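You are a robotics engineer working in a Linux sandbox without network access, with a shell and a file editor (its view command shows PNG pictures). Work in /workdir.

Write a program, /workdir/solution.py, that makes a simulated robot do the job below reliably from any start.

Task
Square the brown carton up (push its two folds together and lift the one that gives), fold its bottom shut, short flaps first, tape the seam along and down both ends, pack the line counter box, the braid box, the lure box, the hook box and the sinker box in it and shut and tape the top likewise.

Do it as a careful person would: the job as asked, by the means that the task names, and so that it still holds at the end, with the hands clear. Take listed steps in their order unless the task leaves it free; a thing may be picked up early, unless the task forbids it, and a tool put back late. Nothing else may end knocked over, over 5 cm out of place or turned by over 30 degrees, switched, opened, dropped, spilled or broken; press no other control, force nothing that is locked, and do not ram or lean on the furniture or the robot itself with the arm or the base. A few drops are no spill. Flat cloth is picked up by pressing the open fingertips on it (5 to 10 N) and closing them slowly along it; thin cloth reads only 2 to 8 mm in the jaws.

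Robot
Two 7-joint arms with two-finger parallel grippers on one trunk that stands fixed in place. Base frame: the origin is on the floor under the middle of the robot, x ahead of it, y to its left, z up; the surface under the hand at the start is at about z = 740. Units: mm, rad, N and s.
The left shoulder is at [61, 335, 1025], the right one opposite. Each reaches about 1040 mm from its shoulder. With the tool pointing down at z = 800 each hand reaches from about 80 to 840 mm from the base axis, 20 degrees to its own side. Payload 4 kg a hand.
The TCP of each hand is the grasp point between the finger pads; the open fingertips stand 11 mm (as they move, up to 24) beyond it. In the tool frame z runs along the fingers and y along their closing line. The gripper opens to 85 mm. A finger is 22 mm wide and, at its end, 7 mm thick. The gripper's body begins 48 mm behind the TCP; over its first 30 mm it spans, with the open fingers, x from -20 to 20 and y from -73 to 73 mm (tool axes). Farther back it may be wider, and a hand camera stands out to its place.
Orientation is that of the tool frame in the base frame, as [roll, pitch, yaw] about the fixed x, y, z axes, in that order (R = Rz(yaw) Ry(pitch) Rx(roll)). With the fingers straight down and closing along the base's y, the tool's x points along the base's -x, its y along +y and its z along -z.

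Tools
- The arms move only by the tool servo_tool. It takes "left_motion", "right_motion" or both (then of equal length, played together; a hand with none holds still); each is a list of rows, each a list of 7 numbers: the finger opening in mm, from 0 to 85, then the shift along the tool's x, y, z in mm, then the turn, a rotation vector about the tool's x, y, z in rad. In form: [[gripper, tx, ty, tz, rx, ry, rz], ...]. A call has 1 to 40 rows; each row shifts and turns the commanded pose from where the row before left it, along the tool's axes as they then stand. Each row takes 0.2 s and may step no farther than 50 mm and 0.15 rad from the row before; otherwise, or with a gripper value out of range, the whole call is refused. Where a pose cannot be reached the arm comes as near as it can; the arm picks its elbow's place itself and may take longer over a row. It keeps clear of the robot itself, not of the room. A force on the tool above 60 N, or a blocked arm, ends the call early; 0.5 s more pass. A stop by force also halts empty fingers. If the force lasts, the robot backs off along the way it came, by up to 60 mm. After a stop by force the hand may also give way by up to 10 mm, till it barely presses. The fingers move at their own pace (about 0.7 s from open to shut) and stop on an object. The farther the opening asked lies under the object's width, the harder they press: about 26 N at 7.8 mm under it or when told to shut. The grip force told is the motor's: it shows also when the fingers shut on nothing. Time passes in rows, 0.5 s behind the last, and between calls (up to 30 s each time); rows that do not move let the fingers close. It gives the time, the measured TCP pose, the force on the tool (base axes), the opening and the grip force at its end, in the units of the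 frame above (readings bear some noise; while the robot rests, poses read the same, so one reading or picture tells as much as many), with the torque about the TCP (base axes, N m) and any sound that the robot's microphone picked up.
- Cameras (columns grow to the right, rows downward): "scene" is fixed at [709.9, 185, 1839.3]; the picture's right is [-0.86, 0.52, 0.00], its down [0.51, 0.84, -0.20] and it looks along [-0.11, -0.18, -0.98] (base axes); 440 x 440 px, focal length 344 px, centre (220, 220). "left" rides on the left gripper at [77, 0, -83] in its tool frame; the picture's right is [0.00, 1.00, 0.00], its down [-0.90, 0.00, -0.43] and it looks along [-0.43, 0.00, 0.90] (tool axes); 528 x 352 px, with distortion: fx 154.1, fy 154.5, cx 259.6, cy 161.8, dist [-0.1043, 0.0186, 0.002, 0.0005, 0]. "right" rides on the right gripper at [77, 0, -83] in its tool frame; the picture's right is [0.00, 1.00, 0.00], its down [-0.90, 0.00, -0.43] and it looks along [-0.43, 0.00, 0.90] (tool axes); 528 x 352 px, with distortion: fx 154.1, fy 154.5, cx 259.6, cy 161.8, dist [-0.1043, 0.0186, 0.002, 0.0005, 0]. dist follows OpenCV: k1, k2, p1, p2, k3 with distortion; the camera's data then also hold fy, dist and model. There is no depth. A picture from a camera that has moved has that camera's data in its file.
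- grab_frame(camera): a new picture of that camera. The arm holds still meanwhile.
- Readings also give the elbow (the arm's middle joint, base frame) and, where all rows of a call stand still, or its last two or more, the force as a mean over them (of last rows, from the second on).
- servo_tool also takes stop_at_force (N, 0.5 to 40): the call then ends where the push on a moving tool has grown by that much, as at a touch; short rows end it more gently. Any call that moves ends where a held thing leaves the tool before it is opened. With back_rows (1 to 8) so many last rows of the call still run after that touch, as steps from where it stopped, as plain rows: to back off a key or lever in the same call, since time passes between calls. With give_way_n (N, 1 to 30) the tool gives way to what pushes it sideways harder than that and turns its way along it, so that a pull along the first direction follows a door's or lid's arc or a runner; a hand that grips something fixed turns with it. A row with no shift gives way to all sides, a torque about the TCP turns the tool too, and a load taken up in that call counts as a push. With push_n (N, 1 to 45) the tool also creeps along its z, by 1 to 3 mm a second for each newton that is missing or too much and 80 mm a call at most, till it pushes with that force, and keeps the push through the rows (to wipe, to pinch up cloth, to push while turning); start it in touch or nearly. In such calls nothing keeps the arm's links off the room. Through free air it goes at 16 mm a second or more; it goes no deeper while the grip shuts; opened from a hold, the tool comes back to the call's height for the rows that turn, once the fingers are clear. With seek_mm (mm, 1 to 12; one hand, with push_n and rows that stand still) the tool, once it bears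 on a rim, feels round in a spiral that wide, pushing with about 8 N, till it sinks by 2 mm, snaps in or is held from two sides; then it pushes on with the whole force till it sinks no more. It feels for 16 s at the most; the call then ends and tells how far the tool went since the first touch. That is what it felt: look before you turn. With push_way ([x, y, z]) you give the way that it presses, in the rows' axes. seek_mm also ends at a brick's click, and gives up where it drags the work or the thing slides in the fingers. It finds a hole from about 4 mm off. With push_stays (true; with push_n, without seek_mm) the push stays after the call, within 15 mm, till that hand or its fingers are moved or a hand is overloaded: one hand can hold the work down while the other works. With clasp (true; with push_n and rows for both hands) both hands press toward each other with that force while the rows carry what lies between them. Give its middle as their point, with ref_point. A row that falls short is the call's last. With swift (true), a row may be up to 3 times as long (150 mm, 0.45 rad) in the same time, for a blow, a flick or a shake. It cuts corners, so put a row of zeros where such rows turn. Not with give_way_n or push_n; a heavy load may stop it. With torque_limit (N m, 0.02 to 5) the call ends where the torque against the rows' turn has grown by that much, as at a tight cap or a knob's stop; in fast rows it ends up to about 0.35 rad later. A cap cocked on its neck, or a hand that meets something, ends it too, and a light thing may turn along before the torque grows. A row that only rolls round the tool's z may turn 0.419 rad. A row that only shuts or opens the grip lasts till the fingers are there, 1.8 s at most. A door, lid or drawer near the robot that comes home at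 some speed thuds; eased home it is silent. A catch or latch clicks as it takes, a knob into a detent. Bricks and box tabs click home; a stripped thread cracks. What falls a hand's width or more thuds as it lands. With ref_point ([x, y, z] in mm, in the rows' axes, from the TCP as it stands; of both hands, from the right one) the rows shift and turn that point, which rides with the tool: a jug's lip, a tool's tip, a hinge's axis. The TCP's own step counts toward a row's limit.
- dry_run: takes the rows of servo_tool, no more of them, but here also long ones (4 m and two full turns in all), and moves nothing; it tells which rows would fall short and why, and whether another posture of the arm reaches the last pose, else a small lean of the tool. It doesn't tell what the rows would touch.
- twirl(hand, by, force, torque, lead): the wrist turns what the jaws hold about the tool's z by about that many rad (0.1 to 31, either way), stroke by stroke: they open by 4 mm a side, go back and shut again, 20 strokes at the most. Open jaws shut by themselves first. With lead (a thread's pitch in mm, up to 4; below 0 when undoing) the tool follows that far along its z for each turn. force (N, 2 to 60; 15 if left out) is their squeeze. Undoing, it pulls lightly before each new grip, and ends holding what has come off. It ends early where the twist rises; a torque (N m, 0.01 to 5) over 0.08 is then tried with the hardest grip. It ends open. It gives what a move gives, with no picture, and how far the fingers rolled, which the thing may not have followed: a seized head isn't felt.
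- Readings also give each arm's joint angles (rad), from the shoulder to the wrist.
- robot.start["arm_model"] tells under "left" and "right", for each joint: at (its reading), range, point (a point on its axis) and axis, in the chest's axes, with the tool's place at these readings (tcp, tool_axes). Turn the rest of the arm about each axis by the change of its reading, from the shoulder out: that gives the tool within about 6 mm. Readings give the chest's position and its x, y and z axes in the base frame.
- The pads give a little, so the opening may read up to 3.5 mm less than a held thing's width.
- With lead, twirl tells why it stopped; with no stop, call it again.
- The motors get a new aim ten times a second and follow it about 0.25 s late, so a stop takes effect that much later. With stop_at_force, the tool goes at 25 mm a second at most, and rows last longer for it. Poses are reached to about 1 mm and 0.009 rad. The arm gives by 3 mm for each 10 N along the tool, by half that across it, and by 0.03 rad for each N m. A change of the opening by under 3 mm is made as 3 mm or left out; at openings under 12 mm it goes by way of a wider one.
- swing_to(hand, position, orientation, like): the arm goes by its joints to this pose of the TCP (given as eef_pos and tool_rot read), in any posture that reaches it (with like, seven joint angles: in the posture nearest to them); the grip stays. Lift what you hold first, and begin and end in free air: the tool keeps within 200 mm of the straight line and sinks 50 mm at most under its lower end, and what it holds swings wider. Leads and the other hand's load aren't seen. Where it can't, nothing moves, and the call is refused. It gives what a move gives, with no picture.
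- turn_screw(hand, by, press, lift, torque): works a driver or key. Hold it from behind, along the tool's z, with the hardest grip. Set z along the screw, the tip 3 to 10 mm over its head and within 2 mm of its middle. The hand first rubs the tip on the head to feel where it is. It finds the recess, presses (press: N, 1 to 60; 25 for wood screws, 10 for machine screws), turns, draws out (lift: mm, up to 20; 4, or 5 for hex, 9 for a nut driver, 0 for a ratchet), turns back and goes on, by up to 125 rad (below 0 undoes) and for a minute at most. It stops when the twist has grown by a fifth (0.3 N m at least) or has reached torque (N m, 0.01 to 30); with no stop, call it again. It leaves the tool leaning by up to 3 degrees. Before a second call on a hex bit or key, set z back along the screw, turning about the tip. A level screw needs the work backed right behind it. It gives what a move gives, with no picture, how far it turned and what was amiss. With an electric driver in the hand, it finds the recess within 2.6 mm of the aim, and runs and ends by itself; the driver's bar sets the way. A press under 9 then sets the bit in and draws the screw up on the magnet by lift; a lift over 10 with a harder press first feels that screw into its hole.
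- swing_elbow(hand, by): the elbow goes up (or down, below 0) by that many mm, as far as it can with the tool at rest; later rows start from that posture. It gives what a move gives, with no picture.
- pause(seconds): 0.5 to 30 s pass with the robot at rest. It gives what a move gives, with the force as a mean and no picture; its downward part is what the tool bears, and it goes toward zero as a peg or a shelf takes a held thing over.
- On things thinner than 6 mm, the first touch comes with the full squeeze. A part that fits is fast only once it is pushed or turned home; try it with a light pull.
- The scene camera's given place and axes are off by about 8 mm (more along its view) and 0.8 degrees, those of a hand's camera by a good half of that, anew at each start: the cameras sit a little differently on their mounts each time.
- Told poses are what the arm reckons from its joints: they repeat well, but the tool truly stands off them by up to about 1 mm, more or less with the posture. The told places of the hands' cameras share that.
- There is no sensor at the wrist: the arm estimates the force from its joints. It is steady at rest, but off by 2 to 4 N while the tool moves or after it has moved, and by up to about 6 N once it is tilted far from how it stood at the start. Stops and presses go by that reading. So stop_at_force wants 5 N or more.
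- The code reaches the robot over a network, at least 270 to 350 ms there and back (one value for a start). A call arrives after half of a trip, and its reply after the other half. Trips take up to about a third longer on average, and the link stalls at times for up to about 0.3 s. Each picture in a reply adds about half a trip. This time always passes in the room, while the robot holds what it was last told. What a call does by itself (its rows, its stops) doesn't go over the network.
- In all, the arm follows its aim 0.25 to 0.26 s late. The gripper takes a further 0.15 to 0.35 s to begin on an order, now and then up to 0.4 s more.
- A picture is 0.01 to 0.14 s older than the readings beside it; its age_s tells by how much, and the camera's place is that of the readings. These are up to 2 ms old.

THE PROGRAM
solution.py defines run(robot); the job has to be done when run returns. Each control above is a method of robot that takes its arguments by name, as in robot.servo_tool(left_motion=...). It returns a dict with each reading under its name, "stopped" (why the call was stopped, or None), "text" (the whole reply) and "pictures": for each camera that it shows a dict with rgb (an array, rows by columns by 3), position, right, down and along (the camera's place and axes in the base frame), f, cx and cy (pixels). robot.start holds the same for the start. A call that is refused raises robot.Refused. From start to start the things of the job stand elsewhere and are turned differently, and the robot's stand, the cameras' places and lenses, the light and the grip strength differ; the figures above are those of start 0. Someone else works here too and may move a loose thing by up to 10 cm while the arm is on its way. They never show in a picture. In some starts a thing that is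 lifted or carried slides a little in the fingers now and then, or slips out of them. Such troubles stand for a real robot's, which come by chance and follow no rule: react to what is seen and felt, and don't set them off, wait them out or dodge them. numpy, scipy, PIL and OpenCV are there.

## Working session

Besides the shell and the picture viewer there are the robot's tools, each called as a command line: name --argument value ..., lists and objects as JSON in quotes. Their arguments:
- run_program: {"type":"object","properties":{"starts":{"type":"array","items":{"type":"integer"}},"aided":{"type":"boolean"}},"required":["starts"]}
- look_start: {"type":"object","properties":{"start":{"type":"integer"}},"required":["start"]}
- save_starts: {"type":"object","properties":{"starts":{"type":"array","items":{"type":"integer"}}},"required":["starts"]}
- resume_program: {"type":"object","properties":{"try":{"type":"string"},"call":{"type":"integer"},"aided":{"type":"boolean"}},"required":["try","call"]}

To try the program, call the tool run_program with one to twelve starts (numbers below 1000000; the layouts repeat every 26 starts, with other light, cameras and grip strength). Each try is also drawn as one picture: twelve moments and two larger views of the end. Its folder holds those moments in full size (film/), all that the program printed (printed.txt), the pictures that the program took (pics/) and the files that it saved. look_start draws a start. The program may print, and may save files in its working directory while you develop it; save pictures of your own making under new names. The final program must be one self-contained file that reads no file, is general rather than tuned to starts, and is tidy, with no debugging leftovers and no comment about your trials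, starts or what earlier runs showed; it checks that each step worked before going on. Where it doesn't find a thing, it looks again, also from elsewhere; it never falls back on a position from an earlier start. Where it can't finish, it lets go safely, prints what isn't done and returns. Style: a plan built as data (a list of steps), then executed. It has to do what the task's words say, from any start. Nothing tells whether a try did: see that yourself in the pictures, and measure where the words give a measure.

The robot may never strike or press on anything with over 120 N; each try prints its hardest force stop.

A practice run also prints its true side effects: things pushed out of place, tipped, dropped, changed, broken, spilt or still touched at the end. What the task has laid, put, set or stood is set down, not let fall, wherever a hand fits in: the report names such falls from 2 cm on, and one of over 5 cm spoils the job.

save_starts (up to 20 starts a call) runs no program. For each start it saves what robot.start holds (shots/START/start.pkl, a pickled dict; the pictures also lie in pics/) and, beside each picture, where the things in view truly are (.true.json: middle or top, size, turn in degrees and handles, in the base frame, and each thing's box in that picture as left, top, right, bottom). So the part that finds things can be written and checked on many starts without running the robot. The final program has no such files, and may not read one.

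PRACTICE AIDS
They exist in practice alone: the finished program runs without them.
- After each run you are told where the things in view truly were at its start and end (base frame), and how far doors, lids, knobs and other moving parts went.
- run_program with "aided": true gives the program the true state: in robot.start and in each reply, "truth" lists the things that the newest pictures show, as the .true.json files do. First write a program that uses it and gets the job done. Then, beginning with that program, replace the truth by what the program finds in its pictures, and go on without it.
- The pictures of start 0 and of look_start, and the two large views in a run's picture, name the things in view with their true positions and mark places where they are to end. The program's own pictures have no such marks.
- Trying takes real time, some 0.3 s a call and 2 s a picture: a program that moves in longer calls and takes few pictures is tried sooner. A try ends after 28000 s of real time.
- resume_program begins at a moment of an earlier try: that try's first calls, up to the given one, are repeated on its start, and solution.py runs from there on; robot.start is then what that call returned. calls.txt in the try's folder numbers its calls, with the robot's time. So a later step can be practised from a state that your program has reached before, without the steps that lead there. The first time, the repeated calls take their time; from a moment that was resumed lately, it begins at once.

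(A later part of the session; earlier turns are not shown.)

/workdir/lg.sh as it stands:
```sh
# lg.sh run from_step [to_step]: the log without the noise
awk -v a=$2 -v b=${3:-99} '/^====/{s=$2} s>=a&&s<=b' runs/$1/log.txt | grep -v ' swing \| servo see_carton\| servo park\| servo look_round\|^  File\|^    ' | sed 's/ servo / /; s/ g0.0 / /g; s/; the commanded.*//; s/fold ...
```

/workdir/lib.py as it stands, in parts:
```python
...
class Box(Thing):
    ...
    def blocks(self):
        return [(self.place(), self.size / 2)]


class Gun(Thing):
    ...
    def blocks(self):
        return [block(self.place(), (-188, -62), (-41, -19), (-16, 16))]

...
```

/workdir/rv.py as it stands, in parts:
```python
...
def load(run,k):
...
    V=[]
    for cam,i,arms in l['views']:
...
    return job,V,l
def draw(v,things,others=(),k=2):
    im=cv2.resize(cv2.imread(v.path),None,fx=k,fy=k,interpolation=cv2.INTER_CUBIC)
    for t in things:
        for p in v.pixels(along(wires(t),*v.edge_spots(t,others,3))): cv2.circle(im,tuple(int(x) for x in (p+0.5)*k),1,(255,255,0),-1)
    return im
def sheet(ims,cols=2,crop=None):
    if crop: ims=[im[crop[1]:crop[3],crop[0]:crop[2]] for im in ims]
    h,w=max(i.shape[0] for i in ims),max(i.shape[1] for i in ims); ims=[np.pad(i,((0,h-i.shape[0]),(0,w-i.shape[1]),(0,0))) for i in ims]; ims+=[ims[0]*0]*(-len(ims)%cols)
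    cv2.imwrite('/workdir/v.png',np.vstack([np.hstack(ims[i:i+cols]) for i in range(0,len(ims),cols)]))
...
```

```bash
cd /workdir && bash lg.sh 051_start142 11 14 | cut -c1-200; bash lg.sh 051_start110 1 1 | cut -c1-200
```

```text
==== 11 pack the lure box
  SEE carton #61  0s a0.56  622 70 88 | 92 1 -0 4 -0 err [-0.8  2.4  0.2] | 0 1 1 4 -1 tilt 0 
  SEE lure box #62  0s a65 72 [ 452.6 -132.2   56.5] err [ 0.4  0.7  0.  -0.5  0. ]
378 837s take_box L 454 -133 865 F 0 0 2 g54.0  
  SEE lure box #63  0s a58 78 [ 450.2 -137.8   56.5] err [-5.6 -0.3  0.  -0.5  0. ]
381 841s take_box L 451 -138 810 F 1 -1 2 g53.6  
382 844s take_box L 451 -138 775 F 2 -1 1 g53.6  
383 846s take_box L 451 -138 776 F 2 -1 1 g37.6  
  SEE held #64 lure box [-5.8 -0.5  0.8  0.   0.1  5.3] 46 70 [ 4.8 -0.  -1.7]
385 848s take_box L 452 -138 866 F -0 -1 1 g37.6  
387 852s set_box_in L 604 34 973 F 0 0 1 g37.6  
  SEE carton #65  0s a0.51  623 70 89 | 91 1 -1 3 1 err [-0.4  1.   0.9] | -1 1 1 3 0 tilt 0 
  SEE held #66 lure box [  5.   -0.4  -6.5  -0.2   0.1 -12.6] 42 68 [ 4.4 -0.1 -1.6]
392 858s set_box_in L 607 33 866 F -3 -0 1 g37.6  
393 862s set_box_in L 608 33 796 F 0 -1 1 g37.6  
394 864s let_go L 608 34 796 F 0 -1 1 g44.8  
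395 867s set_box_in L 608 33 972 F -0 -0 -0 g44.8  
  SEE carton #67  0s a0.56  622 71 89 | 91 2 -1 3 1 err [-0.3  1.5  0.7] | -1 2 1 3 -0 tilt 0 
  SEE inside #68 lure box False 55 5 at -27 21 -30 0 err [ 3.4 -0.5  1.   0.3  3. ]
==== 12 pack the hook box
  SEE carton #69  0s a0.56  623 70 89 | 91 2 -1 3 1 err [-0.3  1.5  0.7] | -1 2 1 3 -0 tilt 0 
  SEE hook box #70  0s a58 32 [ 742.5 -149.7  149.4] err [-1.1 -1.   0.   0.4  0. ]
409 887s take_box R 741 -150 864 F 1 2 2 g54.0  
  SEE hook box #71  0s a69 62 [ 741.8 -150.2  149.5] err [-0.7 -0.3  0.   0.5  0. ]
412 890s take_box R 741 -151 809 F -1 2 2 g54.0  
413 893s take_box R 740 -152 774 F -0 3 2 g54.0  
414 895s take_box R 740 -151 774 F 0 2 2 g37.6  
  SEE held #72 hook box [-0.4 -0.7  0.4 -0.2  0.  -1.7] 56 77 [-0.5 -0.8 -0.1]
416 898s take_box R 740 -152 864 F 1 2 1 g37.6  
418 901s hand_over R 500 -151 864 F 0 1 1 g37.6  
419 906s hand_over R 500 -151 776 F -0 2 2 g37.6  
420 908s let_go R 500 -151 776 F -0 2 2 g54.0  
421 910s hand_over R 500 -150 866 F -0 2 1 g54.0  
  SEE carton #73  0s a0.58  623 71 89 | 92 1 2 3 -1 err [ 0.2  1.5  0.8] | -1 0 3 3 -2 tilt 0 
  SEE hook box #74  0s a70 43 [ 500.3 -150.3  149.4] err [-0.4  0.1  0.  -0.6  0. ]
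431 927s take_box L 503 -150 864 F -1 -1 1 g54.0  
  SEE hook box #75  0s a67 75 [ 499.5 -150.8  149.8] err [ 0.1  0.9  0.  -0.2  0. ]
434 930s take_box L 501 -151 809 F -1 -1 -1 g54.0  
435 933s take_box L 502 -150 774 F -1 -0 2 g54.0  
436 935s take_box L 502 -150 774 F -1 -0 2 g37.6  
  SEE held #76 hook box [-0.1  2.   1.5  0.7 -0.1 -9.5] 64 71 [ 1.3  0.1 -0.5]
438 938s take_box L 502 -151 864 F -1 -1 0 g37.6  
440 943s set_box_in L 606 72 972 F 2 -1 2 g37.6  
  SEE carton #77  0s a0.51  622 69 89 | 93 1 1 4 1 err [-1.7  2.1  0.4] | 0 1 2 4 -0 tilt 0 
  SEE held #78 hook box [ 1.1  1.1 -3.8  0.3 -0.1  2.8] 70 78 [ 1.1 -0.3 -1. ]
445 948s set_box_in L 606 70 894 F -1 0 -2 g37.6  
446 952s set_box_in L 607 70 823 F -0 0 2 g37.6  
447 955s let_go L 607 70 822 F 0 0 3 g45.2  
448 958s set_box_in L 607 71 972 F -0 -1 1 g45.2  
  SEE carton #79  0s a0.51  622 69 88 | 93 0 1 4 1 err [-1.6  2.4  0.2] | 1 0 2 4 0 tilt 0 
  SEE inside #80 hook box False 49 2 at 1 24 -5 0 err [-2.3  1.4  2.9 -0.3  3. ]
==== 13 pack the sinker box
  SEE carton #81  0s a0.51  622 69 88 | 93 0 0 4 2 err [-1.6  2.3  0.1] | 1 0 2 4 1 tilt 0 
  SEE sinker box #82  0s a61 70 [418.6 -21.6  43.4] err [-0.   0.6  0.   0.4  0. ]
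462 971s take_box L 420 -20 864 F -0 0 2 g59.9  
  SEE sinker box #83  0s a77 75 [418.2 -21.7  43. ] err [-0.4  0.8  0.  -0.   0. ]
465 974s take_box L 421 -20 809 F -0 -2 2 g59.9  
466 976s take_box L 421 -20 774 F 0 -3 1 g59.9  
467 978s take_box L 421 -20 774 F 0 -3 1 g43.6  
  SEE held #84 sinker box [-2.9  0.6 -0.8  0.  -0.2 -0.6] 83 81 [-2.7 -0.1 -0.3]
469 981s take_box L 421 -20 864 F -1 -2 -2 g43.6  
471 985s set_box_in L 610 69 972 F -0 -0 -0 g43.6  
  SEE carton #85  0s a0.52  622 70 88 | 93 1 0 3 2 err [-1.2  1.8 -0.2] | 0 1 1 3 1 tilt 0 
  SEE held #86 sinker box [-2.3  1.4 -1.7 -0.  -0.2  2.9] 68 42 [-2.6  0.3 -0.1]
476 989s set_box_in L 610 70 911 F -0 -1 -1 g43.6  
477 993s set_box_in L 610 69 841 F -1 0 -1 g43.6  
478 996s let_go L 611 69 842 F -1 -0 0 g51.7  
479 998s set_box_in L 610 69 972 F -1 0 1 g51.7  
  SEE carton #87  0s a0.54  622 69 88 | 93 1 -0 3 2 err [-1.5  1.7 -0.2] | 0 1 1 3 1 tilt 0 
  SEE inside #88 sinker box True 76 34 at 20 29 21 15 err [-1.2  0.5  3.3  0.3  4. ]
==== 14 fold the short flaps of the top
  SEE carton #89  0s a0.54  622 69 88 | 93 1 -0 3 2 err [-1.7  1.8 -0.2] | 1 1 1 3 1 tilt 0 
488 1010s fold L 630 232 917 F -0 -1 1  
490 1016s fold R 614 -91 920 F 0 -0 -1  
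  SEE carton #90  0s a0.55  623 70 88 | 92 -0 0 4 0 err [-0.9  0.9  0. ] | -0 -0 2 4 -1 tilt 0 
494 1024s fold L 628 132 863 F 0 1 5 R 620 5 837 F 0 1 3  
495 1045s pause fold L 628 131 863 F 0 1 4 R 620 5 837 F 0 1 2  
496 1050s fold L 627 140 972 F -0 -2 2 R 618 0 971 F 0 2 -0  
  SEE carton #91  2s a0.59  624 71 88 | 92 57 1 74 0 err [ 0.5  0.6 -0.3] | -0 1 3 -2 -1 tilt 0 
501 1056s fold L 628 160 916 F 1 -2 0  
503 1057s fold R 619 -4 906 F 0 0 -1  
  SEE carton #92  0s a0.59  624 71 88 | 93 57 2 75 1 err [ 0.3  0.4 -0.1] | 0 1 3 -1 1 tilt 0 
507 1064s fold L 629 132 862 F -2 1 4 R 620 5 834 F 0 2 2  
508 1084s pause fold L 629 132 861 F -1 1 4 R 620 4 834 F -0 1 2  
509 1088s fold L 628 140 971 F -2 -1 -2 R 620 1 972 F 0 -1 -1  
  SEE carton #93  3s a0.56  624 71 88 | 93 58 1 76 3 err [ 0.7  0.3 -0.2] | 0 0 3 -2 2 tilt 0 
514 1094s fold L 629 159 914 F 0 -0 2  
516 1096s fold R 619 -2 903 F 0 -1 0  
  SEE carton #94  0s a0.60  624 70 88 | 93 59 2 76 1 err [ 0.4  0.1 -0.2] | 0 1 3 -1 0 tilt 0 
520 1102s fold L 629 132 861 F 1 -0 3 R 620 4 833 F 1 2 1  
521 1123s pause fold L 629 132 861 F 1 -0 2 R 620 4 833 F 0 2 1  
522 1126s fold L 629 141 972 F -1 -1 -1 R 620 -0 971 F -0 1 0  
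  SEE carton #95  3s a0.58  624 71 88 | 92 58 1 76 2 err [ 0.8  0.3 -0.2] | 0 0 3 -2 2 tilt 0 
527 1132s fold L 629 160 914 F -0 -0 1  
529 1135s fold R 620 -2 903 F -0 -0 0  
  SEE carton #96  0s a0.58  624 70 88 | 93 58 2 77 2 err [ 0.4  0.2 -0. ] | 0 1 3 -1 1 tilt 0 
533 1141s fold L 629 132 861 F 0 0 4 R 620 5 834 F 0 2 3  
534 1162s pause fold L 629 132 861 F 0 0 4 R 620 5 834 F 0 2 3  
535 1166s fold L 628 141 972 F -1 0 -1 R 620 0 972 F 0 0 1  
  SEE carton #97  3s a0.57  624 71 88 | 93 58 1 76 3 err [ 0.6  0.2 -0.2] | 0 0 3 -1 2 tilt 0 
540 1172s fold L 629 159 914 F -1 -1 0  
542 1174s fold R 620 -2 903 F 0 -0 0  
  SEE carton #98  0s a0.59  624 71 88 | 93 58 2 77 1 err [ 0.5 -0.1 -0.1] | 0 1 3 -1 1 tilt 0 
546 1180s fold L 628 132 861 F -1 1 4 R 621 4 833 F 0 2 1  
547 1201s pause fold L 628 132 861 F -1 1 4 R 621 4 833 F -0 3 0  
548 1204s fold L 628 141 971 F 1 0 1 R 620 0 972 F -0 -1 1  
  SEE carton #99  2s a0.57  624 71 88 | 93 58 1 76 2 err [ 0.6 -0.  -0.1] | 0 0 2 -1 2 tilt 0 
553 1210s fold L 629 159 914 F -2 -1 1  
555 1212s fold R 620 -2 904 F -0 1 1  
  SEE carton #100  0s a0.59  624 70 89 | 93 59 2 77 1 err [ 0.4  0.   0.1] | 0 1 3 -1 0 tilt 0 
559 1218s fold L 628 132 861 F -0 2 6 R 621 4 834 F -0 1 4  
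560 1239s pause fold L 628 132 861 F -0 2 5 R 621 4 834 F -0 1 4  
561 1243s fold L 629 141 971 F 1 1 -1 R 620 0 972 F 0 -0 -0  
  SEE carton #101  3s a0.57  624 71 88 | 93 58 1 76 2 err [ 0.5  0.1 -0.1] | 0 0 2 -2 2 tilt 0 
Traceback (most recent call last):
<run_path>.Trouble: the short flaps do not stay down

==== 1 slide the flat carton to a free place
28 89s slide_flat L 689 335 841 F 2 1 -1  
30 93s slide_flat R 471 -237 1127 F -2 2 -0  
32 98s slide_flat R 471 -237 1257 F -1 3 -1  
Traceback (most recent call last):
<run_path>.NoWay: the right arm finds no way to [ 513.  184.  841.]
```

```bash
cd /workdir && for r in runs/05[01]_*; do echo $r; grep -h "SEE inside" $(find $r -name log.txt) | cut -c14-120; done; cat rv.py | head -70
```

```text
runs/050_start11
#43 line counter box False 52 11 at -48 -23 -24 -0 err [-0.6  0.9  0.3 -0.2  0. ]
#46 line counter box False 48 0 at -46 -42 -26 -1 err [-1.2  6.5  0.3 -0.2  0. ]
#49 line counter box False 36 0 at -46 -44 -26 -1 err [-0.6  5.1  0.3 -1.2  0. ]
#52 line counter box False 31 0 at -46 -44 -25 -1 err [-0.8  3.   0.3 -1.2  0. ]
#60 braid box True 60 11 at 47 -24 -27 -1 err [-0.5  0.9  0.1  0.6  0. ]
#63 braid box False 44 0 at 50 -43 -26 -0 err [-2.3  5.6  0.4 -0.4  0. ]
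#66 braid box False 42 0 at 50 -45 -26 0 err [-1.6  4.2  0.4  0.6  0. ]
#74 lure box False 18 0 at -38 21 -30 0 err [ 1.6 -3.4  0.9 -0.7  0. ]
#82 hook box False 28 0 at 60 22 -33 0 err [-1.  -4.   0.9  0.   0. ]
#90 sinker box False 28 6 at -7 14 -3 0 err [-7.2 -2.9  2.4 -1.7  4. ]
runs/050_start21
#43 line counter box False 30 7 at -49 -23 -24 -0 err [ 0.2  0.5  1.   1.6  0. ]
#46 line counter box False 51 0 at -49 -42 -23 -1 err [-0.7  6.6  0.3 -0.4  0. ]
#49 line counter box False 48 0 at -49 -43 -24 -3 err [-0.9  7.8  0.2 -2.4  0. ]
#52 line counter box False 32 0 at -50 -43 -24 -3 err [-1.6  5.5  0.  -3.4  0. ]
#60 braid box False 50 5 at 49 -18 -25 -0 err [ 0.1  2.1  1.1 -0.4  0. ]
#63 braid box False 37 0 at 50 -44 -25 1 err [-0.1  7.5  0.3  1.6  0. ]
#66 braid box False 38 0 at 50 -42 -25 3 err [-0.1  8.4  0.2  3.6  0. ]
#69 braid box False 41 1 at 50 -46 -25 4 err [ 0.6  4.9 -0.2  4.6  0. ]
#77 lure box False 41 0 at -39 25 -31 0 err [-0.2 -2.8  1.2 -3.2  0. ]
#89 hook box False 24 0 at 59 20 -33 -0 err [-0.3 -1.9  0.7  0.1  0. ]
#97 sinker box False 5 4 at -3 19 -3 0 err [-3.  -2.6  2.4 -1.9  4. ]
runs/050_start24
#43 line counter box True 76 19 at -48 -24 -25 1 err [ 0.2 -0.   1.1 -0.2  0. ]
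#46 line counter box True 77 12 at -48 -49 -25 -0 err [-0.3 -0.3  1.3 -0.2  0. ]
#54 braid box True 76 21 at 46 -19 -27 -0 err [-0.4 -1.2  0.5 -0.3  0. ]
#57 braid box False 70 4 at 45 -49 -26 -1 err [ 1.   1.9  0.9 -0.3  0. ]
#65 lure box False 36 0 at -37 21 -31 1 err [-1.8  0.4  0.9 -0.2  4. ]
#73 hook box False 43 0 at 60 20 -33 0 err [ 0.1  1.1 -0.1  1.5  0. ]
#81 sinker box False 17 3 at -2 24 -2 -0 err [-4.  -3.7  2.7 -2.2  3. ]
runs/050_start3
#39 line counter box False 48 9 at -48 -23 -24 -0 err [ 0.1  2.2  0.2  1.5  0. ]
#42 line counter box False 52 2 at -47 -47 -25 -0 err [ 0.3  3.2  0.5 -0.5  0. ]
#50 braid box False 66 10 at 48 -16 -26 0 err [-1.5  0.1  0.6 -0.5  0. ]
#53 braid box False 28 0 at 48 -47 -26 0 err [-0.8  5.3  0.6  0.5  0. ]
#61 lure box False 30 0 at -38 23 -30 0 err [ 2.3 -2.8  0.9 -0.1  0. ]
#69 hook box False 23 0 at 61 24 -32 -0 err [-0.7 -2.2  1.  -0.1  0. ]
#77 sinker box False 55 10 at -2 24 -2 -0 err [-0.7 -0.3  2.9 -1.7  4. ]
runs/051_start108
#39 line counter box False 19 0 at -49 -21 -24 0 err [-0.2  2.5 -0.   2.2  1. ]
#42 line counter box False 39 3 at -50 -45 -24 -0 err [-0.3  3.3  1.3 -0.8  1. ]
#50 braid box True 68 15 at 46 -21 -26 -0 err [-0.4  2.8 -0.1 -0.9  1. ]
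#53 braid box False 32 5 at 45 -47 -25 -0 err [-0.1  5.8  1.   0.1  1. ]
#61 lure box False 63 0 at -38 19 -31 0 err [ 0.2 -1.2 -0.   0.1  1. ]
#69 hook box False 19 0 at 59 24 -33 -0 err [ 0.5 -1.9  0.1 -0.9  1. ]
#77 sinker box False 21 2 at -3 21 -4 -0 err [-1.4 -3.3  2.2 -1.4  4. ]
runs/051_start110
runs/051_start111
#49 line counter box True 63 12 at -48 -25 -25 -1 err [ 0.7 -1.3 -0.5  0.3  0. ]
#52 line counter box False 45 10 at -49 -49 -25 -1 err [ 1.1  2.1 -0.3 -0.7  0. ]
#60 braid box True 60 74 at 57 -17 -27 2 err [ 7.2  0.3  1.1  0.3  0. ]
#63 braid box True 51 18 at 49 -49 -26 -0 err [-1.1  2.6  1.4 -0.6  0. ]
#71 lure box True 65 29 at -40 16 -31 3 err [ 0.2  0.4 -0.   1.3  0. ]
#84 hook box True 63 39 at 58 31 -32 0 err [-1.1  1.6  0.8 -0.   0. ]
#92 sinker box True 64 52 at 0 27 -4 3 err [ 0.9  1.5  1.9  0.2  3. ]
runs/051_start112
#41 line counter box False 42 14 at -48 -22 -24 -0 err [-1.   1.   0.4  2.8  0. ]
#44 line counter box False 31 2 at -48 -42 -24 -0 err [-2.   8.1  0.1 -1.2  0. ]
#47 line counter box False 31 8 at -48 -43 -25 -1 err [-2.   6.7  0.  -1.2  0. ]
#50 line counter box False 25 6 at -48 -45 -24 -2 err [-2.1  6.3  0.  -1.2  0. ]
#58 braid box True 63 54 at 47 -21 -26 3 err [-2.1  0.3  1.  -0.1  0. ]
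#61 braid box True 60 30 at 47 -50 -26 -1 err [-2.1  0.7  0.4  0.2  0. ]
#69 lure box True 71 38 at -39 27 -31 1 err [-1.  -0.7  1.   0.1  0. ]
#77 hook box True 65 30 at 59 26 -32 -0 err [-2.6 -0.6  0.9 -0.1  0. ]
#85 sinker box True 74 39 at -2 22 -3 2 err [-1.8 -2.1  2.8 -0.2  4. ]
runs/051_start113
#39 line counter box True 64 21 at -47 -24 -24 -0 err [ 1.7  0.8  1.  -1.3  0. ]
#42 line counter box False 32 1 at -45 -43 -24 -0 err [ 1.6  6.8  0.7 -1.3  0. ]
#45 line counter box False 19 2 at -45 -43 -24 -1 err [ 1.9  6.1  0.7 -1.3  0. ]
#48 line counter box False 17 2 at -45 -44 -24 -1 err [ 2.3  5.9  0.7 -2.3  0. ]
#56 braid box True 60 47 at 53 -18 -26 -1 err [ 3.1 -0.7  0.7  0.   0. ]
#59 braid box True 62 15 at 47 -49 -26 -1 err [-2.3  0.6  1.1 -0.4  0. ]
#67 lure box False 24 3 at -38 24 -30 1 err [ 0.  -3.5  0.9  0.2  0. ]
#75 hook box False 44 0 at 59 23 -32 -0 err [-0.4 -2.3  1.2 -2.1  0. ]
#83 sinker box True 61 15 at -0 22 -2 1 err [-0.3 -1.5  2.8 -0.1  4. ]
runs/051_start114
#43 line counter box False 49 6 at -48 -22 -25 -0 err [ 0.   1.6  1.  -0.8  0. ]
#46 line counter box False 36 4 at -49 -44 -25 -1 err [ 0.6  4.7  1.3 -0.8  0. ]
#54 braid box True 77 10 at 45 -20 -27 5 err [-1.1  0.2 -0.3 -0.3  0. ]
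#57 braid box False 33 2 at 45 -49 -27 6 err [ 0.1 -0.3  0.1  5.7  0. ]
#65 lure box False 64 0 at -38 25 -30 1 err [-1.1 -2.9  0.7 -0.3  4. ]
#73 hook box False 55 0 at 61 23 -33 -0 err [-0.1 -2.6  1.1 -0.4  0. ]
#81 sinker box False 39 4 at -2 23 -3 -0 err [-1.4 -2.7  2.2 -1.   4. ]
runs/051_start117
runs/051_start142
#46 line counter box False 59 9 at -49 -22 -24 -0 err [-0.8 -0.1  0.5  1.6  0. ]
#49 line counter box False 20 0 at -49 -45 -24 -1 err [-1.3  5.9  0.2 -0.4  0. ]
#57 braid box True 74 24 at 50 -15 -26 0 err [ 0.7 -0.4  1.1  0.2  0. ]
#60 braid box False 26 2 at 52 -46 -26 1 err [ 0.2  5.   1.   1.2  0. ]
#68 lure box False 55 5 at -27 21 -30 0 err [ 3.4 -0.5  1.   0.3  3. ]
#80 hook box False 49 2 at 1 24 -5 0 err [-2.3  1.4  2.9 -0.3  3. ]
#88 sinker box True 76 34 at 20 29 21 15 err [-1.2  0.5  3.3  0.3  4. ]
# replay of looks: job,views=load(run,k)
import sys,pickle,glob,json,cv2,numpy as np,types,functools
import lib,tools
from lib import *
np.set_printoptions(precision=1,suppress=True,linewidth=200)
_s=open('/workdir/dev/shim.py').read(); exec(_s[_s.index('def restore'):_s.index('_take,_sc')])
@functools.lru_cache(99)
def data(run):
    run=sorted(glob.glob(f'/workdir/runs/{run}*'))[0]; D=pickle.load(open(run+'/dev.pkl','rb')); P=sorted(glob.glob(run+'/pics/*.png'),key=lambda p:int(p.split('/')[-1].split('_')[0]))
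    return D,P[-(max(v[1] for l in D['looks'] for v in l['views'])+1):]
def load(run,k):
    D,P=data(run); l=D['looks'][k]; job=Job(types.SimpleNamespace(start=tools.start(int(P[0].split('_start')[1].split('/')[0].split('_')[0])))); restore(job,l['job'])
    V=[]
    for cam,i,arms in l['views']:
        assert cam in P[i]; V.append(View(cam,tools.loadpic(P[i]),job.casts[cam],job.mounts,arms)); V[-1].path=P[i]
    return job,V,l
def draw(v,things,others=(),k=2):
    im=cv2.resize(cv2.imread(v.path),None,fx=k,fy=k,interpolation=cv2.INTER_CUBIC)
    for t in things:
        for p in v.pixels(along(wires(t),*v.edge_spots(t,others,3))): cv2.circle(im,tuple(int(x) for x in (p+0.5)*k),1,(255,255,0),-1)
    return im
def sheet(ims,cols=2,crop=None):
    if crop: ims=[im[crop[1]:crop[3],crop[0]:crop[2]] for im in ims]
    h,w=max(i.shape[0] for i in ims),max(i.shape[1] for i in ims); ims=[np.pad(i,((0,h-i.shape[0]),(0,w-i.shape[1]),(0,0))) for i in ims]; ims+=[ims[0]*0]*(-len(ims)%cols)
    cv2.imwrite('/workdir/v.png',np.vstack([np.hstack(ims[i:i+cols]) for i in range(0,len(ims),cols)]))
def set_arms(job,**qs):
    a=job.arms; a.told=dict(a.told)
    for h,(q,g) in qs.items():
        q=np.array(q)/100; M=a.chain[h].forward(q)[0]; a.aim[h]=M; a.opening[h]=g
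        a.told.update({h+'_eef_pos':M[:3,3],h+'_tool_rot':Rotation.from_matrix(M[:3,:3]).as_euler('xyz'),h+'_joint angles':q,h+'_grip_width':g})
def rooms(job,hand,track):
    a=job.arms; o=HANDS[1-HANDS.index(hand)]; out={}
    groups=dict(room=job.room()[:2],leaflet=job.room()[2:3],wall=job.room()[3:],things=job.things(),other=a.body(o))
    for q in track:
        M,J,_=a.chain[hand].forward(q); parts=dict(arm=(np.array([*np.linspace(J[2],J[3],4),*np.linspace(J[3],J[5],7)]),48),hand=(apply(M,hand_points(a.opening[hand])),0))
        if a.load[hand]: parts['load']=(apply(M,outline(a.load[hand],4)),0)
        v=min((distances(p,b).min()-r,n,g) for n,(p,r) in parts.items() for g,b in groups.items())
        print('%s %.0f %s-%s'%(M[:3,3].round(),*v),end='; ')
    print()
```

```bash
cd /workdir && for r in runs/05[01]_*; do echo $r; grep -h "SEE held" $(find $r -name log.txt) | cut -c12-130 | sed 's/ box//; s/  */ /g' | paste - - | cut -c1-200; done
```

```text
runs/050_start11
#26 tape gun [-0.6 -3.7 1.7 -1.8 -0.1 -0.3] 74 13 None	#28 tape gun [ 1.4 -2.8 1.9 -2.2 0.2 -0.1] 62 12 None
#30 tape gun [-0.9 -4.1 -0.2 -1.6 -0.3 -0.2] 73 13 None	#39 line counter [-0.2 1.5 -2.6 -0.2 -0.1 -0.2] 79 32 [-0.2 0.3 -1.5]
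#41 line counter [-0.8 1. -1.1 -0. -0.2 -0.5] 75 70 [-0.7 -0.2 -1.8]	#56 braid [ 2.2 -0.3 -2.2 0. 0.1 1.7] 72 79 [ 0.3 0.3 -0.7]
#58 braid [ 1.1 0.4 -3.5 -0.1 0.1 1.9] 75 79 [-0.3 0.5 -1.5]	#70 lure [-2.2 1.4 -0.8 -0.2 0.1 0.9] 83 65 [-2.3 -0.2 0.1]
#72 lure [-2.5 -0.3 -1.5 0. -0.2 -0.5] 76 75 [-2.2 -0.3 -0.5]	#78 hook [ 1.7 -1.3 -0.6 -0.1 0.2 -2. ] 78 53 [ 1.3 0.2 0.7]
#80 hook [ 0.9 -1.2 -2.4 -0. 0.1 3.3] 69 82 [ 0.5 -0. 0.3]	#86 sinker [ 2.5 -1.7 -1.4 0.5 -0. -1.1] 78 79 [ 2.4 -0.3 -0.5]
#88 sinker [ -1.5 -1.1 1.7 0.1 0. -11.8] 68 19 [ 2. 0.7 -0.9]	#101 tape gun [-1. -3.6 2.4 -1.8 -0.1 -0.4] 77 10 None
#103 tape gun [ 0.1 -1.4 2.8 -1.5 0.3 -0.3] 65 14 None	#105 tape gun [-1.8 -4.9 1.5 -1.6 -0.2 -0.8] 74 17 None
runs/050_start21
#26 tape gun [-1.8 -4.7 1.9 -1.5 -0.1 -0.5] 75 26 None	#28 tape gun [ 1.9 -5.3 3.6 -1.5 -0.5 -0.2] 64 14 None
#30 tape gun [-1.2 -3.8 6.4 -1.9 0.5 -1.3] 72 19 None	#39 line counter [-0.5 -0.7 -1.7 0.1 -0. 0.8] 80 76 [-1.9 0. -0.3]
#41 line counter [-1.6 -1.3 -3.8 -0.1 -0.6 -1.5] 68 65 [-1.7 0.1 -0.1]	#56 braid [ 1.5 2.7 -3.5 0. -0.6 0.1] 84 43 [ 0.6 0.1 -0.4]
#58 braid [ 2. 2.7 -2.3 0.3 -0.1 1.7] 77 78 [ 0.8 0.5 0.1]	#73 lure [-1. -1. -2. -0.1 0. -1. ] 82 30 [-0.6 -0.7 0.2]
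#75 lure [-2. -0.6 -2.2 0. 0.2 -0.8] 81 60 [-1. -0.1 -0.7]	#81 hook [ 0.9 -0.1 -4.5 0.4 -0.1 3.2] 70 79 [ 0.7 0.5 -1.4]
#85 hook [ 1.6 1.8 -3.1 -0.1 -0.1 2. ] 67 79 [-0.8 -1.4 -0.8]	#87 hook [ 0.2 2.8 -3.4 0. -0.2 2.4] 69 78 [-1. -0.1 -0.8]
#93 sinker [ 1.5 2. -1.9 -0.2 -0.1 -0.2] 64 72 [ 1.5 0.4 -1.3]	#95 sinker [ 0.2 2.3 -0.9 -0.2 -0.1 -4.7] 65 57 [ 1.6 0.6 -1.2]
#108 tape gun [-2.5 -4.5 1.5 -1.5 -0.1 -0.6] 74 26 None	#110 tape gun [ 0.6 -4.7 2.7 -1.3 -0.6 -0.1] 63 5 None
#112 tape gun [-2.5 -5. 2.3 -1.5 -0.1 -1. ] 72 21 None	
runs/050_start24
#26 tape gun [-2.6 -4.3 2.2 -1.6 -0. -0.3] 73 15 None	#28 tape gun [ 1.7 -3.7 1.7 -1.2 -0. -1.3] 63 4 None
#30 tape gun [-2.9 -5.1 3.7 -1.7 0.3 -0.8] 73 10 None	#39 line counter [-0.7 -0.9 -2.1 0.2 0.2 0.3] 83 37 [ 1.1 0.3 -0.6]
#41 line counter [-0.4 -1.4 -2.5 0.5 -0.1 -0.1] 80 56 [ 1.1 -0.2 -0.1]	#50 braid [ 1.5 0.1 -2.2 0.2 -0.2 -0.2] 86 14 [-1.3 -0.2 -0.7]
#52 braid [ 0.1 -0.3 -1.3 0.4 -0.3 0. ] 73 76 [-1.4 0.4 -0.5]	#61 lure [ 0.3 -0.7 -1.6 0.1 0. 0. ] 81 54 [ 2.2 0.2 0.3]
#63 lure [ 0.9 -1.3 -1.5 0.2 0.1 -0.1] 82 50 [ 2.1 0.4 -0.2]	#69 hook [ 2.4 -0.6 -0. 0.3 -0.1 -2.3] 81 0 [ 0.3 -0.5 -0. ]
#71 hook [ 1.6 -0.4 -0.5 0.1 -0.1 -1.4] 78 79 [-0.7 0.3 0.3]	#77 sinker [-0. -0.7 -1.6 -0.2 -0.1 0.1] 78 61 [ 1.6 -0.5 -0.3]
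#79 sinker [ 0.3 -1.3 -2.2 0. 0.1 -0.1] 82 52 [ 1.3 -0.1 -1. ]	#92 tape gun [-2.6 -4.1 3.7 -1.4 -0.1 -0.3] 71 15 None
#94 tape gun [ 0.2 -5.2 5.9 -2. -0. -0.6] 60 9 None	#96 tape gun [-1.9 -5.7 6. -1.8 0.3 -1. ] 72 10 None
runs/050_start3
#22 tape gun [-1.3 -5.3 1.7 -2.1 0. -0.4] 74 7 None	#24 tape gun [ 0.4 -2.9 2.2 -2.1 0.7 -0.5] 67 2 None
#26 tape gun [-0.9 -4.4 2.8 -1.6 0. -0.9] 71 8 None	#35 line counter [-1.2 -1.2 -2.5 -0.1 0.1 -0.2] 84 14 [ 0.7 0.3 -0.1]
#37 line counter [-0.8 -0.2 -2.8 -0.3 -0.1 -0.7] 79 21 [ 0.3 0.4 -0.7]	#46 braid [ 1.7 0.3 -1.7 -0.2 0.1 -0.7] 82 79 [ 1.8 0.2 -0. ]
#48 braid [ 0.9 1.1 -1.8 0.1 -0. 2. ] 77 80 [ 0.9 -0.4 -0.2]	#57 lure [-0.7 -0.1 -2.3 -0.2 -0. -0.3] 77 22 [ 0.3 0.2 -0.3]
#59 lure [-0. -0.9 -2. 0.2 0.1 -0.5] 79 34 [ 0.6 0.3 0.2]	#65 hook [ 1.6 0.6 -0.5 -0.1 -0.1 -2.3] 83 75 [ 1.8 -0.1 0.1]
#67 hook [ 1.8 1. -2.4 -0.2 -0. 2.9] 70 82 [ 2.2 -0.1 0.7]	#73 sinker [-0.8 -0.8 -0.1 0. 0. 1.1] 78 44 [ 0.3 -0. 0.1]
#75 sinker [-0.5 -0.2 -0.5 0. 0.1 -0.9] 82 43 [-0. -0.4 0.6]	#88 tape gun [-0.8 -4.8 1.4 -1.8 -0. -0.5] 74 7 None
#90 tape gun [ 1.7 -4.1 2.1 -2.2 0.1 0. ] 64 2 None	
runs/051_start108
#22 tape gun [-3.3 -5. 1.8 -1.8 -0. -0.7] 74 6 None	#24 tape gun [-0.4 -4.7 3.7 -2.2 0.1 -0. ] 68 14 None
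#26 tape gun [-2.8 -7.2 0. -1.8 0.2 -0.6] 73 8 None	#35 line counter [-1.5 -2.9 -2.5 0.1 0.4 0.8] 79 9 [-0.4 -0.3 -0.1]
#37 line counter [-2.1 -2. -5.1 0. -0.7 -1.3] 75 29 [-0.6 1. -0.2]	#46 braid [ 1.1 2.3 -3.7 0.2 -0.3 1.9] 73 81 [-1.1 -0.1 -0.6]
#48 braid [ 0.8 2.9 -3.4 0.2 -0.3 1.9] 74 77 [-0.8 -0.7 -0.2]	#57 lure [-0.4 -0.6 -2. 0.1 0. -0.6] 77 28 [-0.1 -0.1 0.5]
#59 lure [-0.6 -1.4 -2.8 0.2 0.2 -1. ] 79 54 [-0.4 -0.6 -0.3]	#65 hook [ 1.8 2.3 -2.5 -0.4 -0. -1.3] 79 42 [ 0.1 -0.8 -0.4]
#67 hook [ 1.5 2.1 -4.2 -0.4 0. 3.8] 67 82 [ 0.4 0.2 -0.9]	#73 sinker [ 1.7 2.5 -1.9 0.3 -0.4 2.9] 69 69 [-0.3 0.4 0.2]
#75 sinker [ 0.8 2.1 -3.3 0.3 -0.2 3.5] 70 60 [-0.4 -0.1 -0.8]	#100 tape gun [-1.6 -5. 3.8 -1.7 -0. -0.7] 74 8 None
#102 tape gun [ 1.5 -4.5 3.5 -1.4 -0.1 -0.4] 66 2 None	#104 tape gun [-0.7 -5.8 3.9 -2. -0.1 -0.8] 70 8 None
runs/051_start110
runs/051_start111
#27 tape gun [-1.2 -4.5 3. -1.9 0.1 -0.6] 71 1 None	#29 tape gun [ 3.3 -5.1 2.2 -1.8 -0.1 -0. ] 68 41 None
#31 tape gun [-0.1 -5.8 2.6 -2.2 0.3 -1.5] 73 1 None	#40 line counter [-0.6 -1.5 -2.2 -0.2 0.2 0.8] 82 74 [-0.7 0.5 -0.1]
#45 line counter [-0.4 -1.3 -2.3 0.2 0.2 0.5] 80 75 [-0.6 -0.4 -0.1]	#47 line counter [-0.8 -1.1 -5.9 0.3 -0.6 -0. ] 80 49 [-1.3 0.8 -2.9]
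#56 braid [ 2.4 0.9 -2.4 0.4 -0.1 -1.2] 85 70 [ 0.2 -0.5 -0.1]	#58 braid [ 0.5 0.8 -3.3 0.3 -0.4 2.1] 73 82 [-1. 0.4 -1. ]
#67 lure [ 0.2 2.1 0.5 0.2 -0.1 0.3] 76 62 [-0.6 -0.3 0.4]	#69 lure [-0.8 2. 1.2 0.3 -0. 0.3] 77 64 [-0.5 -0.4 0.6]
#75 hook [-0.7 2.2 -0.5 0. -0.2 -2.7] 81 43 [-1.5 -0.2 0.2]	#80 hook [ 1.7 2.2 -1.6 0.1 -0.3 -2.5] 80 81 [ 0.4 -0.3 -0.6]
#82 hook [ 1.3 1.9 -4.2 0. -0.3 3.5] 69 84 [ 0.1 -0. -0.4]	#88 sinker [-0.3 1.5 2.5 0.1 -0.1 -8.2] 66 83 [ 0.9 -0.3 0.5]
#90 sinker [-1.1 1.8 2.4 -0.4 -0.1 -8.2] 64 60 [ 0.8 0.2 0.5]	#103 tape gun [-1.5 -4.3 1.7 -1.8 -0.1 -0.7] 71 2 None
#105 tape gun [ 2.7 -5.3 0. -1.3 -0.1 0.5] 65 38 None	#107 tape gun [ 2.3 -5.5 1.9 -2.1 0.4 -1.2] 74 0 None
runs/051_start112
#24 tape gun [-1.6 -3. 2.4 -2.2 -0.2 -0.3] 73 5 None	#26 tape gun [ 1.9 -1.7 0.9 -2. -0.4 -0.6] 66 45 None
#28 tape gun [-1.1 -2.6 2.5 -2.1 0.1 -0.7] 72 6 None	#37 line counter [-1.1 0.4 -3. -0.1 0.2 0.1] 80 33 [ 0.5 -0.8 -1.1]
#39 line counter [-0.9 0.9 -2.7 -0.1 -0. -0.7] 79 61 [ 0.3 -0.2 -0.8]	#54 braid [ 1.1 -0.3 -0.9 -0.2 0.1 -1. ] 83 82 [ 1.7 -0.1 -0. ]
#56 braid [ 0.9 0.6 -1.8 -0. -0. 2. ] 75 79 [ 0.9 1.4 0. ]	#65 lure [-1.2 -0.6 0.1 0.1 0. 0.4] 79 34 [-0.9 0.2 0.7]
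#67 lure [-1.5 -0.9 0.5 0.2 -0. 0.2] 80 75 [-0.7 0.4 0.4]	#73 hook [ 1.1 0.2 0.1 0. -0. -2.8] 81 81 [ 1.7 0.3 -0.1]
#75 hook [ 0.6 -1. -2.7 -0.1 0. 2.6] 72 79 [ 0.7 0. -0.1]	#81 sinker [ 0.8 -0.7 -0.6 0.1 -0. -1.4] 80 84 [ 1.7 -0.7 -0.4]
#83 sinker [ 1. -0.8 -1.7 0. -0.1 3.9] 67 73 [ 1.5 0.9 -0.3]	#96 tape gun [-1.3 -2.3 2.4 -2.1 -0.2 -0.3] 74 5 None
#98 tape gun [ 0.8 -1.6 0.3 -1.7 -0.3 -0.2] 67 46 None	#100 tape gun [-0.9 -3.6 1.2 -2.2 -0.1 -0.3] 73 5 None
runs/051_start113
#22 tape gun [-1.2 -3.3 2.5 -2. -0.1 -0.3] 73 5 None	#24 tape gun [ 1.6 -1.8 0.7 -1.7 0.1 -0.7] 62 15 None
#26 tape gun [-0.6 -4.5 0.2 -1.8 0.1 -0.4] 73 7 None	#35 line counter [-0.1 0.5 -1.6 0. 0. 0.5] 81 25 [-1.5 -0.5 -1. ]
#37 line counter [ 0.6 0.7 -1.3 -0. -0.1 0.2] 80 61 [-1.3 0.1 -1.3]	#52 braid [ 1.9 0.1 -2.8 0.2 -0.1 1.5] 71 76 [ 2.2 -0.4 -0.3]
#54 braid [ 1.4 -0.2 -2.7 0.2 -0.2 2. ] 69 75 [ 2.1 0.2 -0.6]	#63 lure [ 0.6 -1.2 -1. -0.6 -0.1 1.1] 79 36 [ 0.9 0.2 -0.9]
#65 lure [ 0.1 -0.6 -1.7 -0.7 -0.1 -0.3] 76 77 [ 0.5 0.3 -0.8]	#71 hook [ 0.9 -0.2 -1.6 -0.1 0.2 -2. ] 81 15 [-0.1 0.2 -0.5]
#73 hook [-0.1 -0.1 -3.9 -0.2 -0.1 2.4] 69 61 [ 0.7 0.4 -0.8]	#79 sinker [-0.6 0.1 -1. 0.2 -0. 1.1] 81 37 [ 0. -0.7 -0. ]
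#81 sinker [-0.1 -1.6 -0.4 0.2 0.4 -0.4] 77 68 [ 0.4 -0.9 0.9]	#94 tape gun [-1.4 -3.2 3. -2.1 -0. -0.3] 74 6 None
#96 tape gun [-0.4 -1.6 2.5 -1.8 0.1 0.1] 65 15 None	#98 tape gun [-1.1 -3.7 2.5 -1.9 0. -0.3] 73 7 None
runs/051_start114
#26 tape gun [-1.3 -3.4 2.1 -2.2 0. -0.3] 69 8 None	#28 tape gun [ 0.6 -4. -0.7 -1.9 -0.3 0.4] 67 1 None
#30 tape gun [-1.7 -4.7 -1.5 -1.6 -0.3 0.6] 72 17 None	#39 line counter [-1. -0.5 -0.7 -0.4 -0.1 0.5] 82 6 [-0.2 0.6 -0.1]
#41 line counter [-1.4 -0.9 -1.3 -0.1 0. -0.1] 82 59 [-1.1 -0.1 -0.8]	#50 braid [ 0.6 1.3 -1.2 0.3 -0.2 0.4] 85 16 [-1.8 0.3 -0.3]
#52 braid [ 0.9 0.5 -1.4 0.7 -0. 0.7] 81 64 [ 0.3 0.7 -0.2]	#61 lure [-0.3 -0.7 0.2 0.2 0.2 0.6] 79 20 [-0.3 0.7 0.4]
#63 lure [-0.4 -1.2 -0.8 -0. 0.3 -0.7] 80 65 [-0.3 0.3 -0.1]	#69 hook [ 0.7 0.9 0.3 0.2 -0. -2. ] 80 29 [-1. 0.8 0.2]
#71 hook [ 0.6 -0. -2.3 0. -0.1 2.2] 73 74 [-0.7 0.3 -0.5]	#77 sinker [ 1.2 0.6 -0.2 0.2 -0.1 0.9] 71 81 [ 0.3 -0.2 0.1]
#79 sinker [ 0.9 0.2 -0.9 0. 0. 3.2] 72 53 [ 0.5 0.2 0.3]	#92 tape gun [-1.6 -2.9 3.9 -1.7 -0.1 -0.1] 70 9 None
#94 tape gun [ 1.3 -2.9 3.4 -1.7 0.8 -1.3] 64 6 None	#96 tape gun [-1.1 -3.9 2. -1.8 -0.5 -0. ] 71 18 None
runs/051_start117
runs/051_start142
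#24 tape gun [-1.9 -4.2 2.4 -1.6 -0.2 -0.6] 70 7 None	#26 tape gun [ 0.6 -3.1 2.3 -1.4 -0.4 -0.3] 64 7 None
#28 tape gun [-0.5 -4.3 2.2 -1.8 -0.1 -1.6] 70 6 None	#37 line counter [-0.6 -1. -2.1 -0.2 -0. -0.3] 80 31 [ 0.2 -0.8 -0.3]
#42 line counter [-0.3 -1. -0.4 -0. 0.1 0.1] 82 31 [ 0.3 -0.9 0.4]	#44 line counter [-0.8 0.5 -3.7 0.2 -0.5 -1.5] 73 47 [-0.2 0.1 -0.2]
#53 braid [ 3. 0.3 -0.4 -0. -0. -1. ] 82 80 [ 0.9 0.4 0.4]	#55 braid [ 2.5 -0.2 -0.2 -0. 0.1 1.3] 76 79 [ 1.4 -0.2 0.4]
#64 lure [-5.8 -0.5 0.8 0. 0.1 5.3] 46 70 [ 4.8 -0. -1.7]	#66 lure [ 5. -0.4 -6.5 -0.2 0.1 -12.6] 42 68 [ 4.4 -0.1 -1.6]
#72 hook [-0.4 -0.7 0.4 -0.2 0. -1.7] 56 77 [-0.5 -0.8 -0.1]	#76 hook [-0.1 2. 1.5 0.7 -0.1 -9.5] 64 71 [ 1.3 0.1 -0.5]
#78 hook [ 1.1 1.1 -3.8 0.3 -0.1 2.8] 70 78 [ 1.1 -0.3 -1. ]	#84 sinker [-2.9 0.6 -0.8 0. -0.2 -0.6] 83 81 [-2.7 -0.1 -0.3]
#86 sinker [-2.3 1.4 -1.7 -0. -0.2 2.9] 68 42 [-2.6 0.3 -0.1]	
```

```bash
cd /workdir && cat > t_in.py <<'E'
from rv import *
ims=[]
for run,k in (('050_start11',46),('050_start11',74),('050_start21',97),('051_start108',69),('051_start113',45),('051_start142',80)):
    job,V,l=load(run,k); b=job.boxes[l['name']]
    ims.append(draw(V[0],[b],job.carton.blocks(),1))
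sheet(ims,3)
E
python t_in.py
```

```text
(no output)
```

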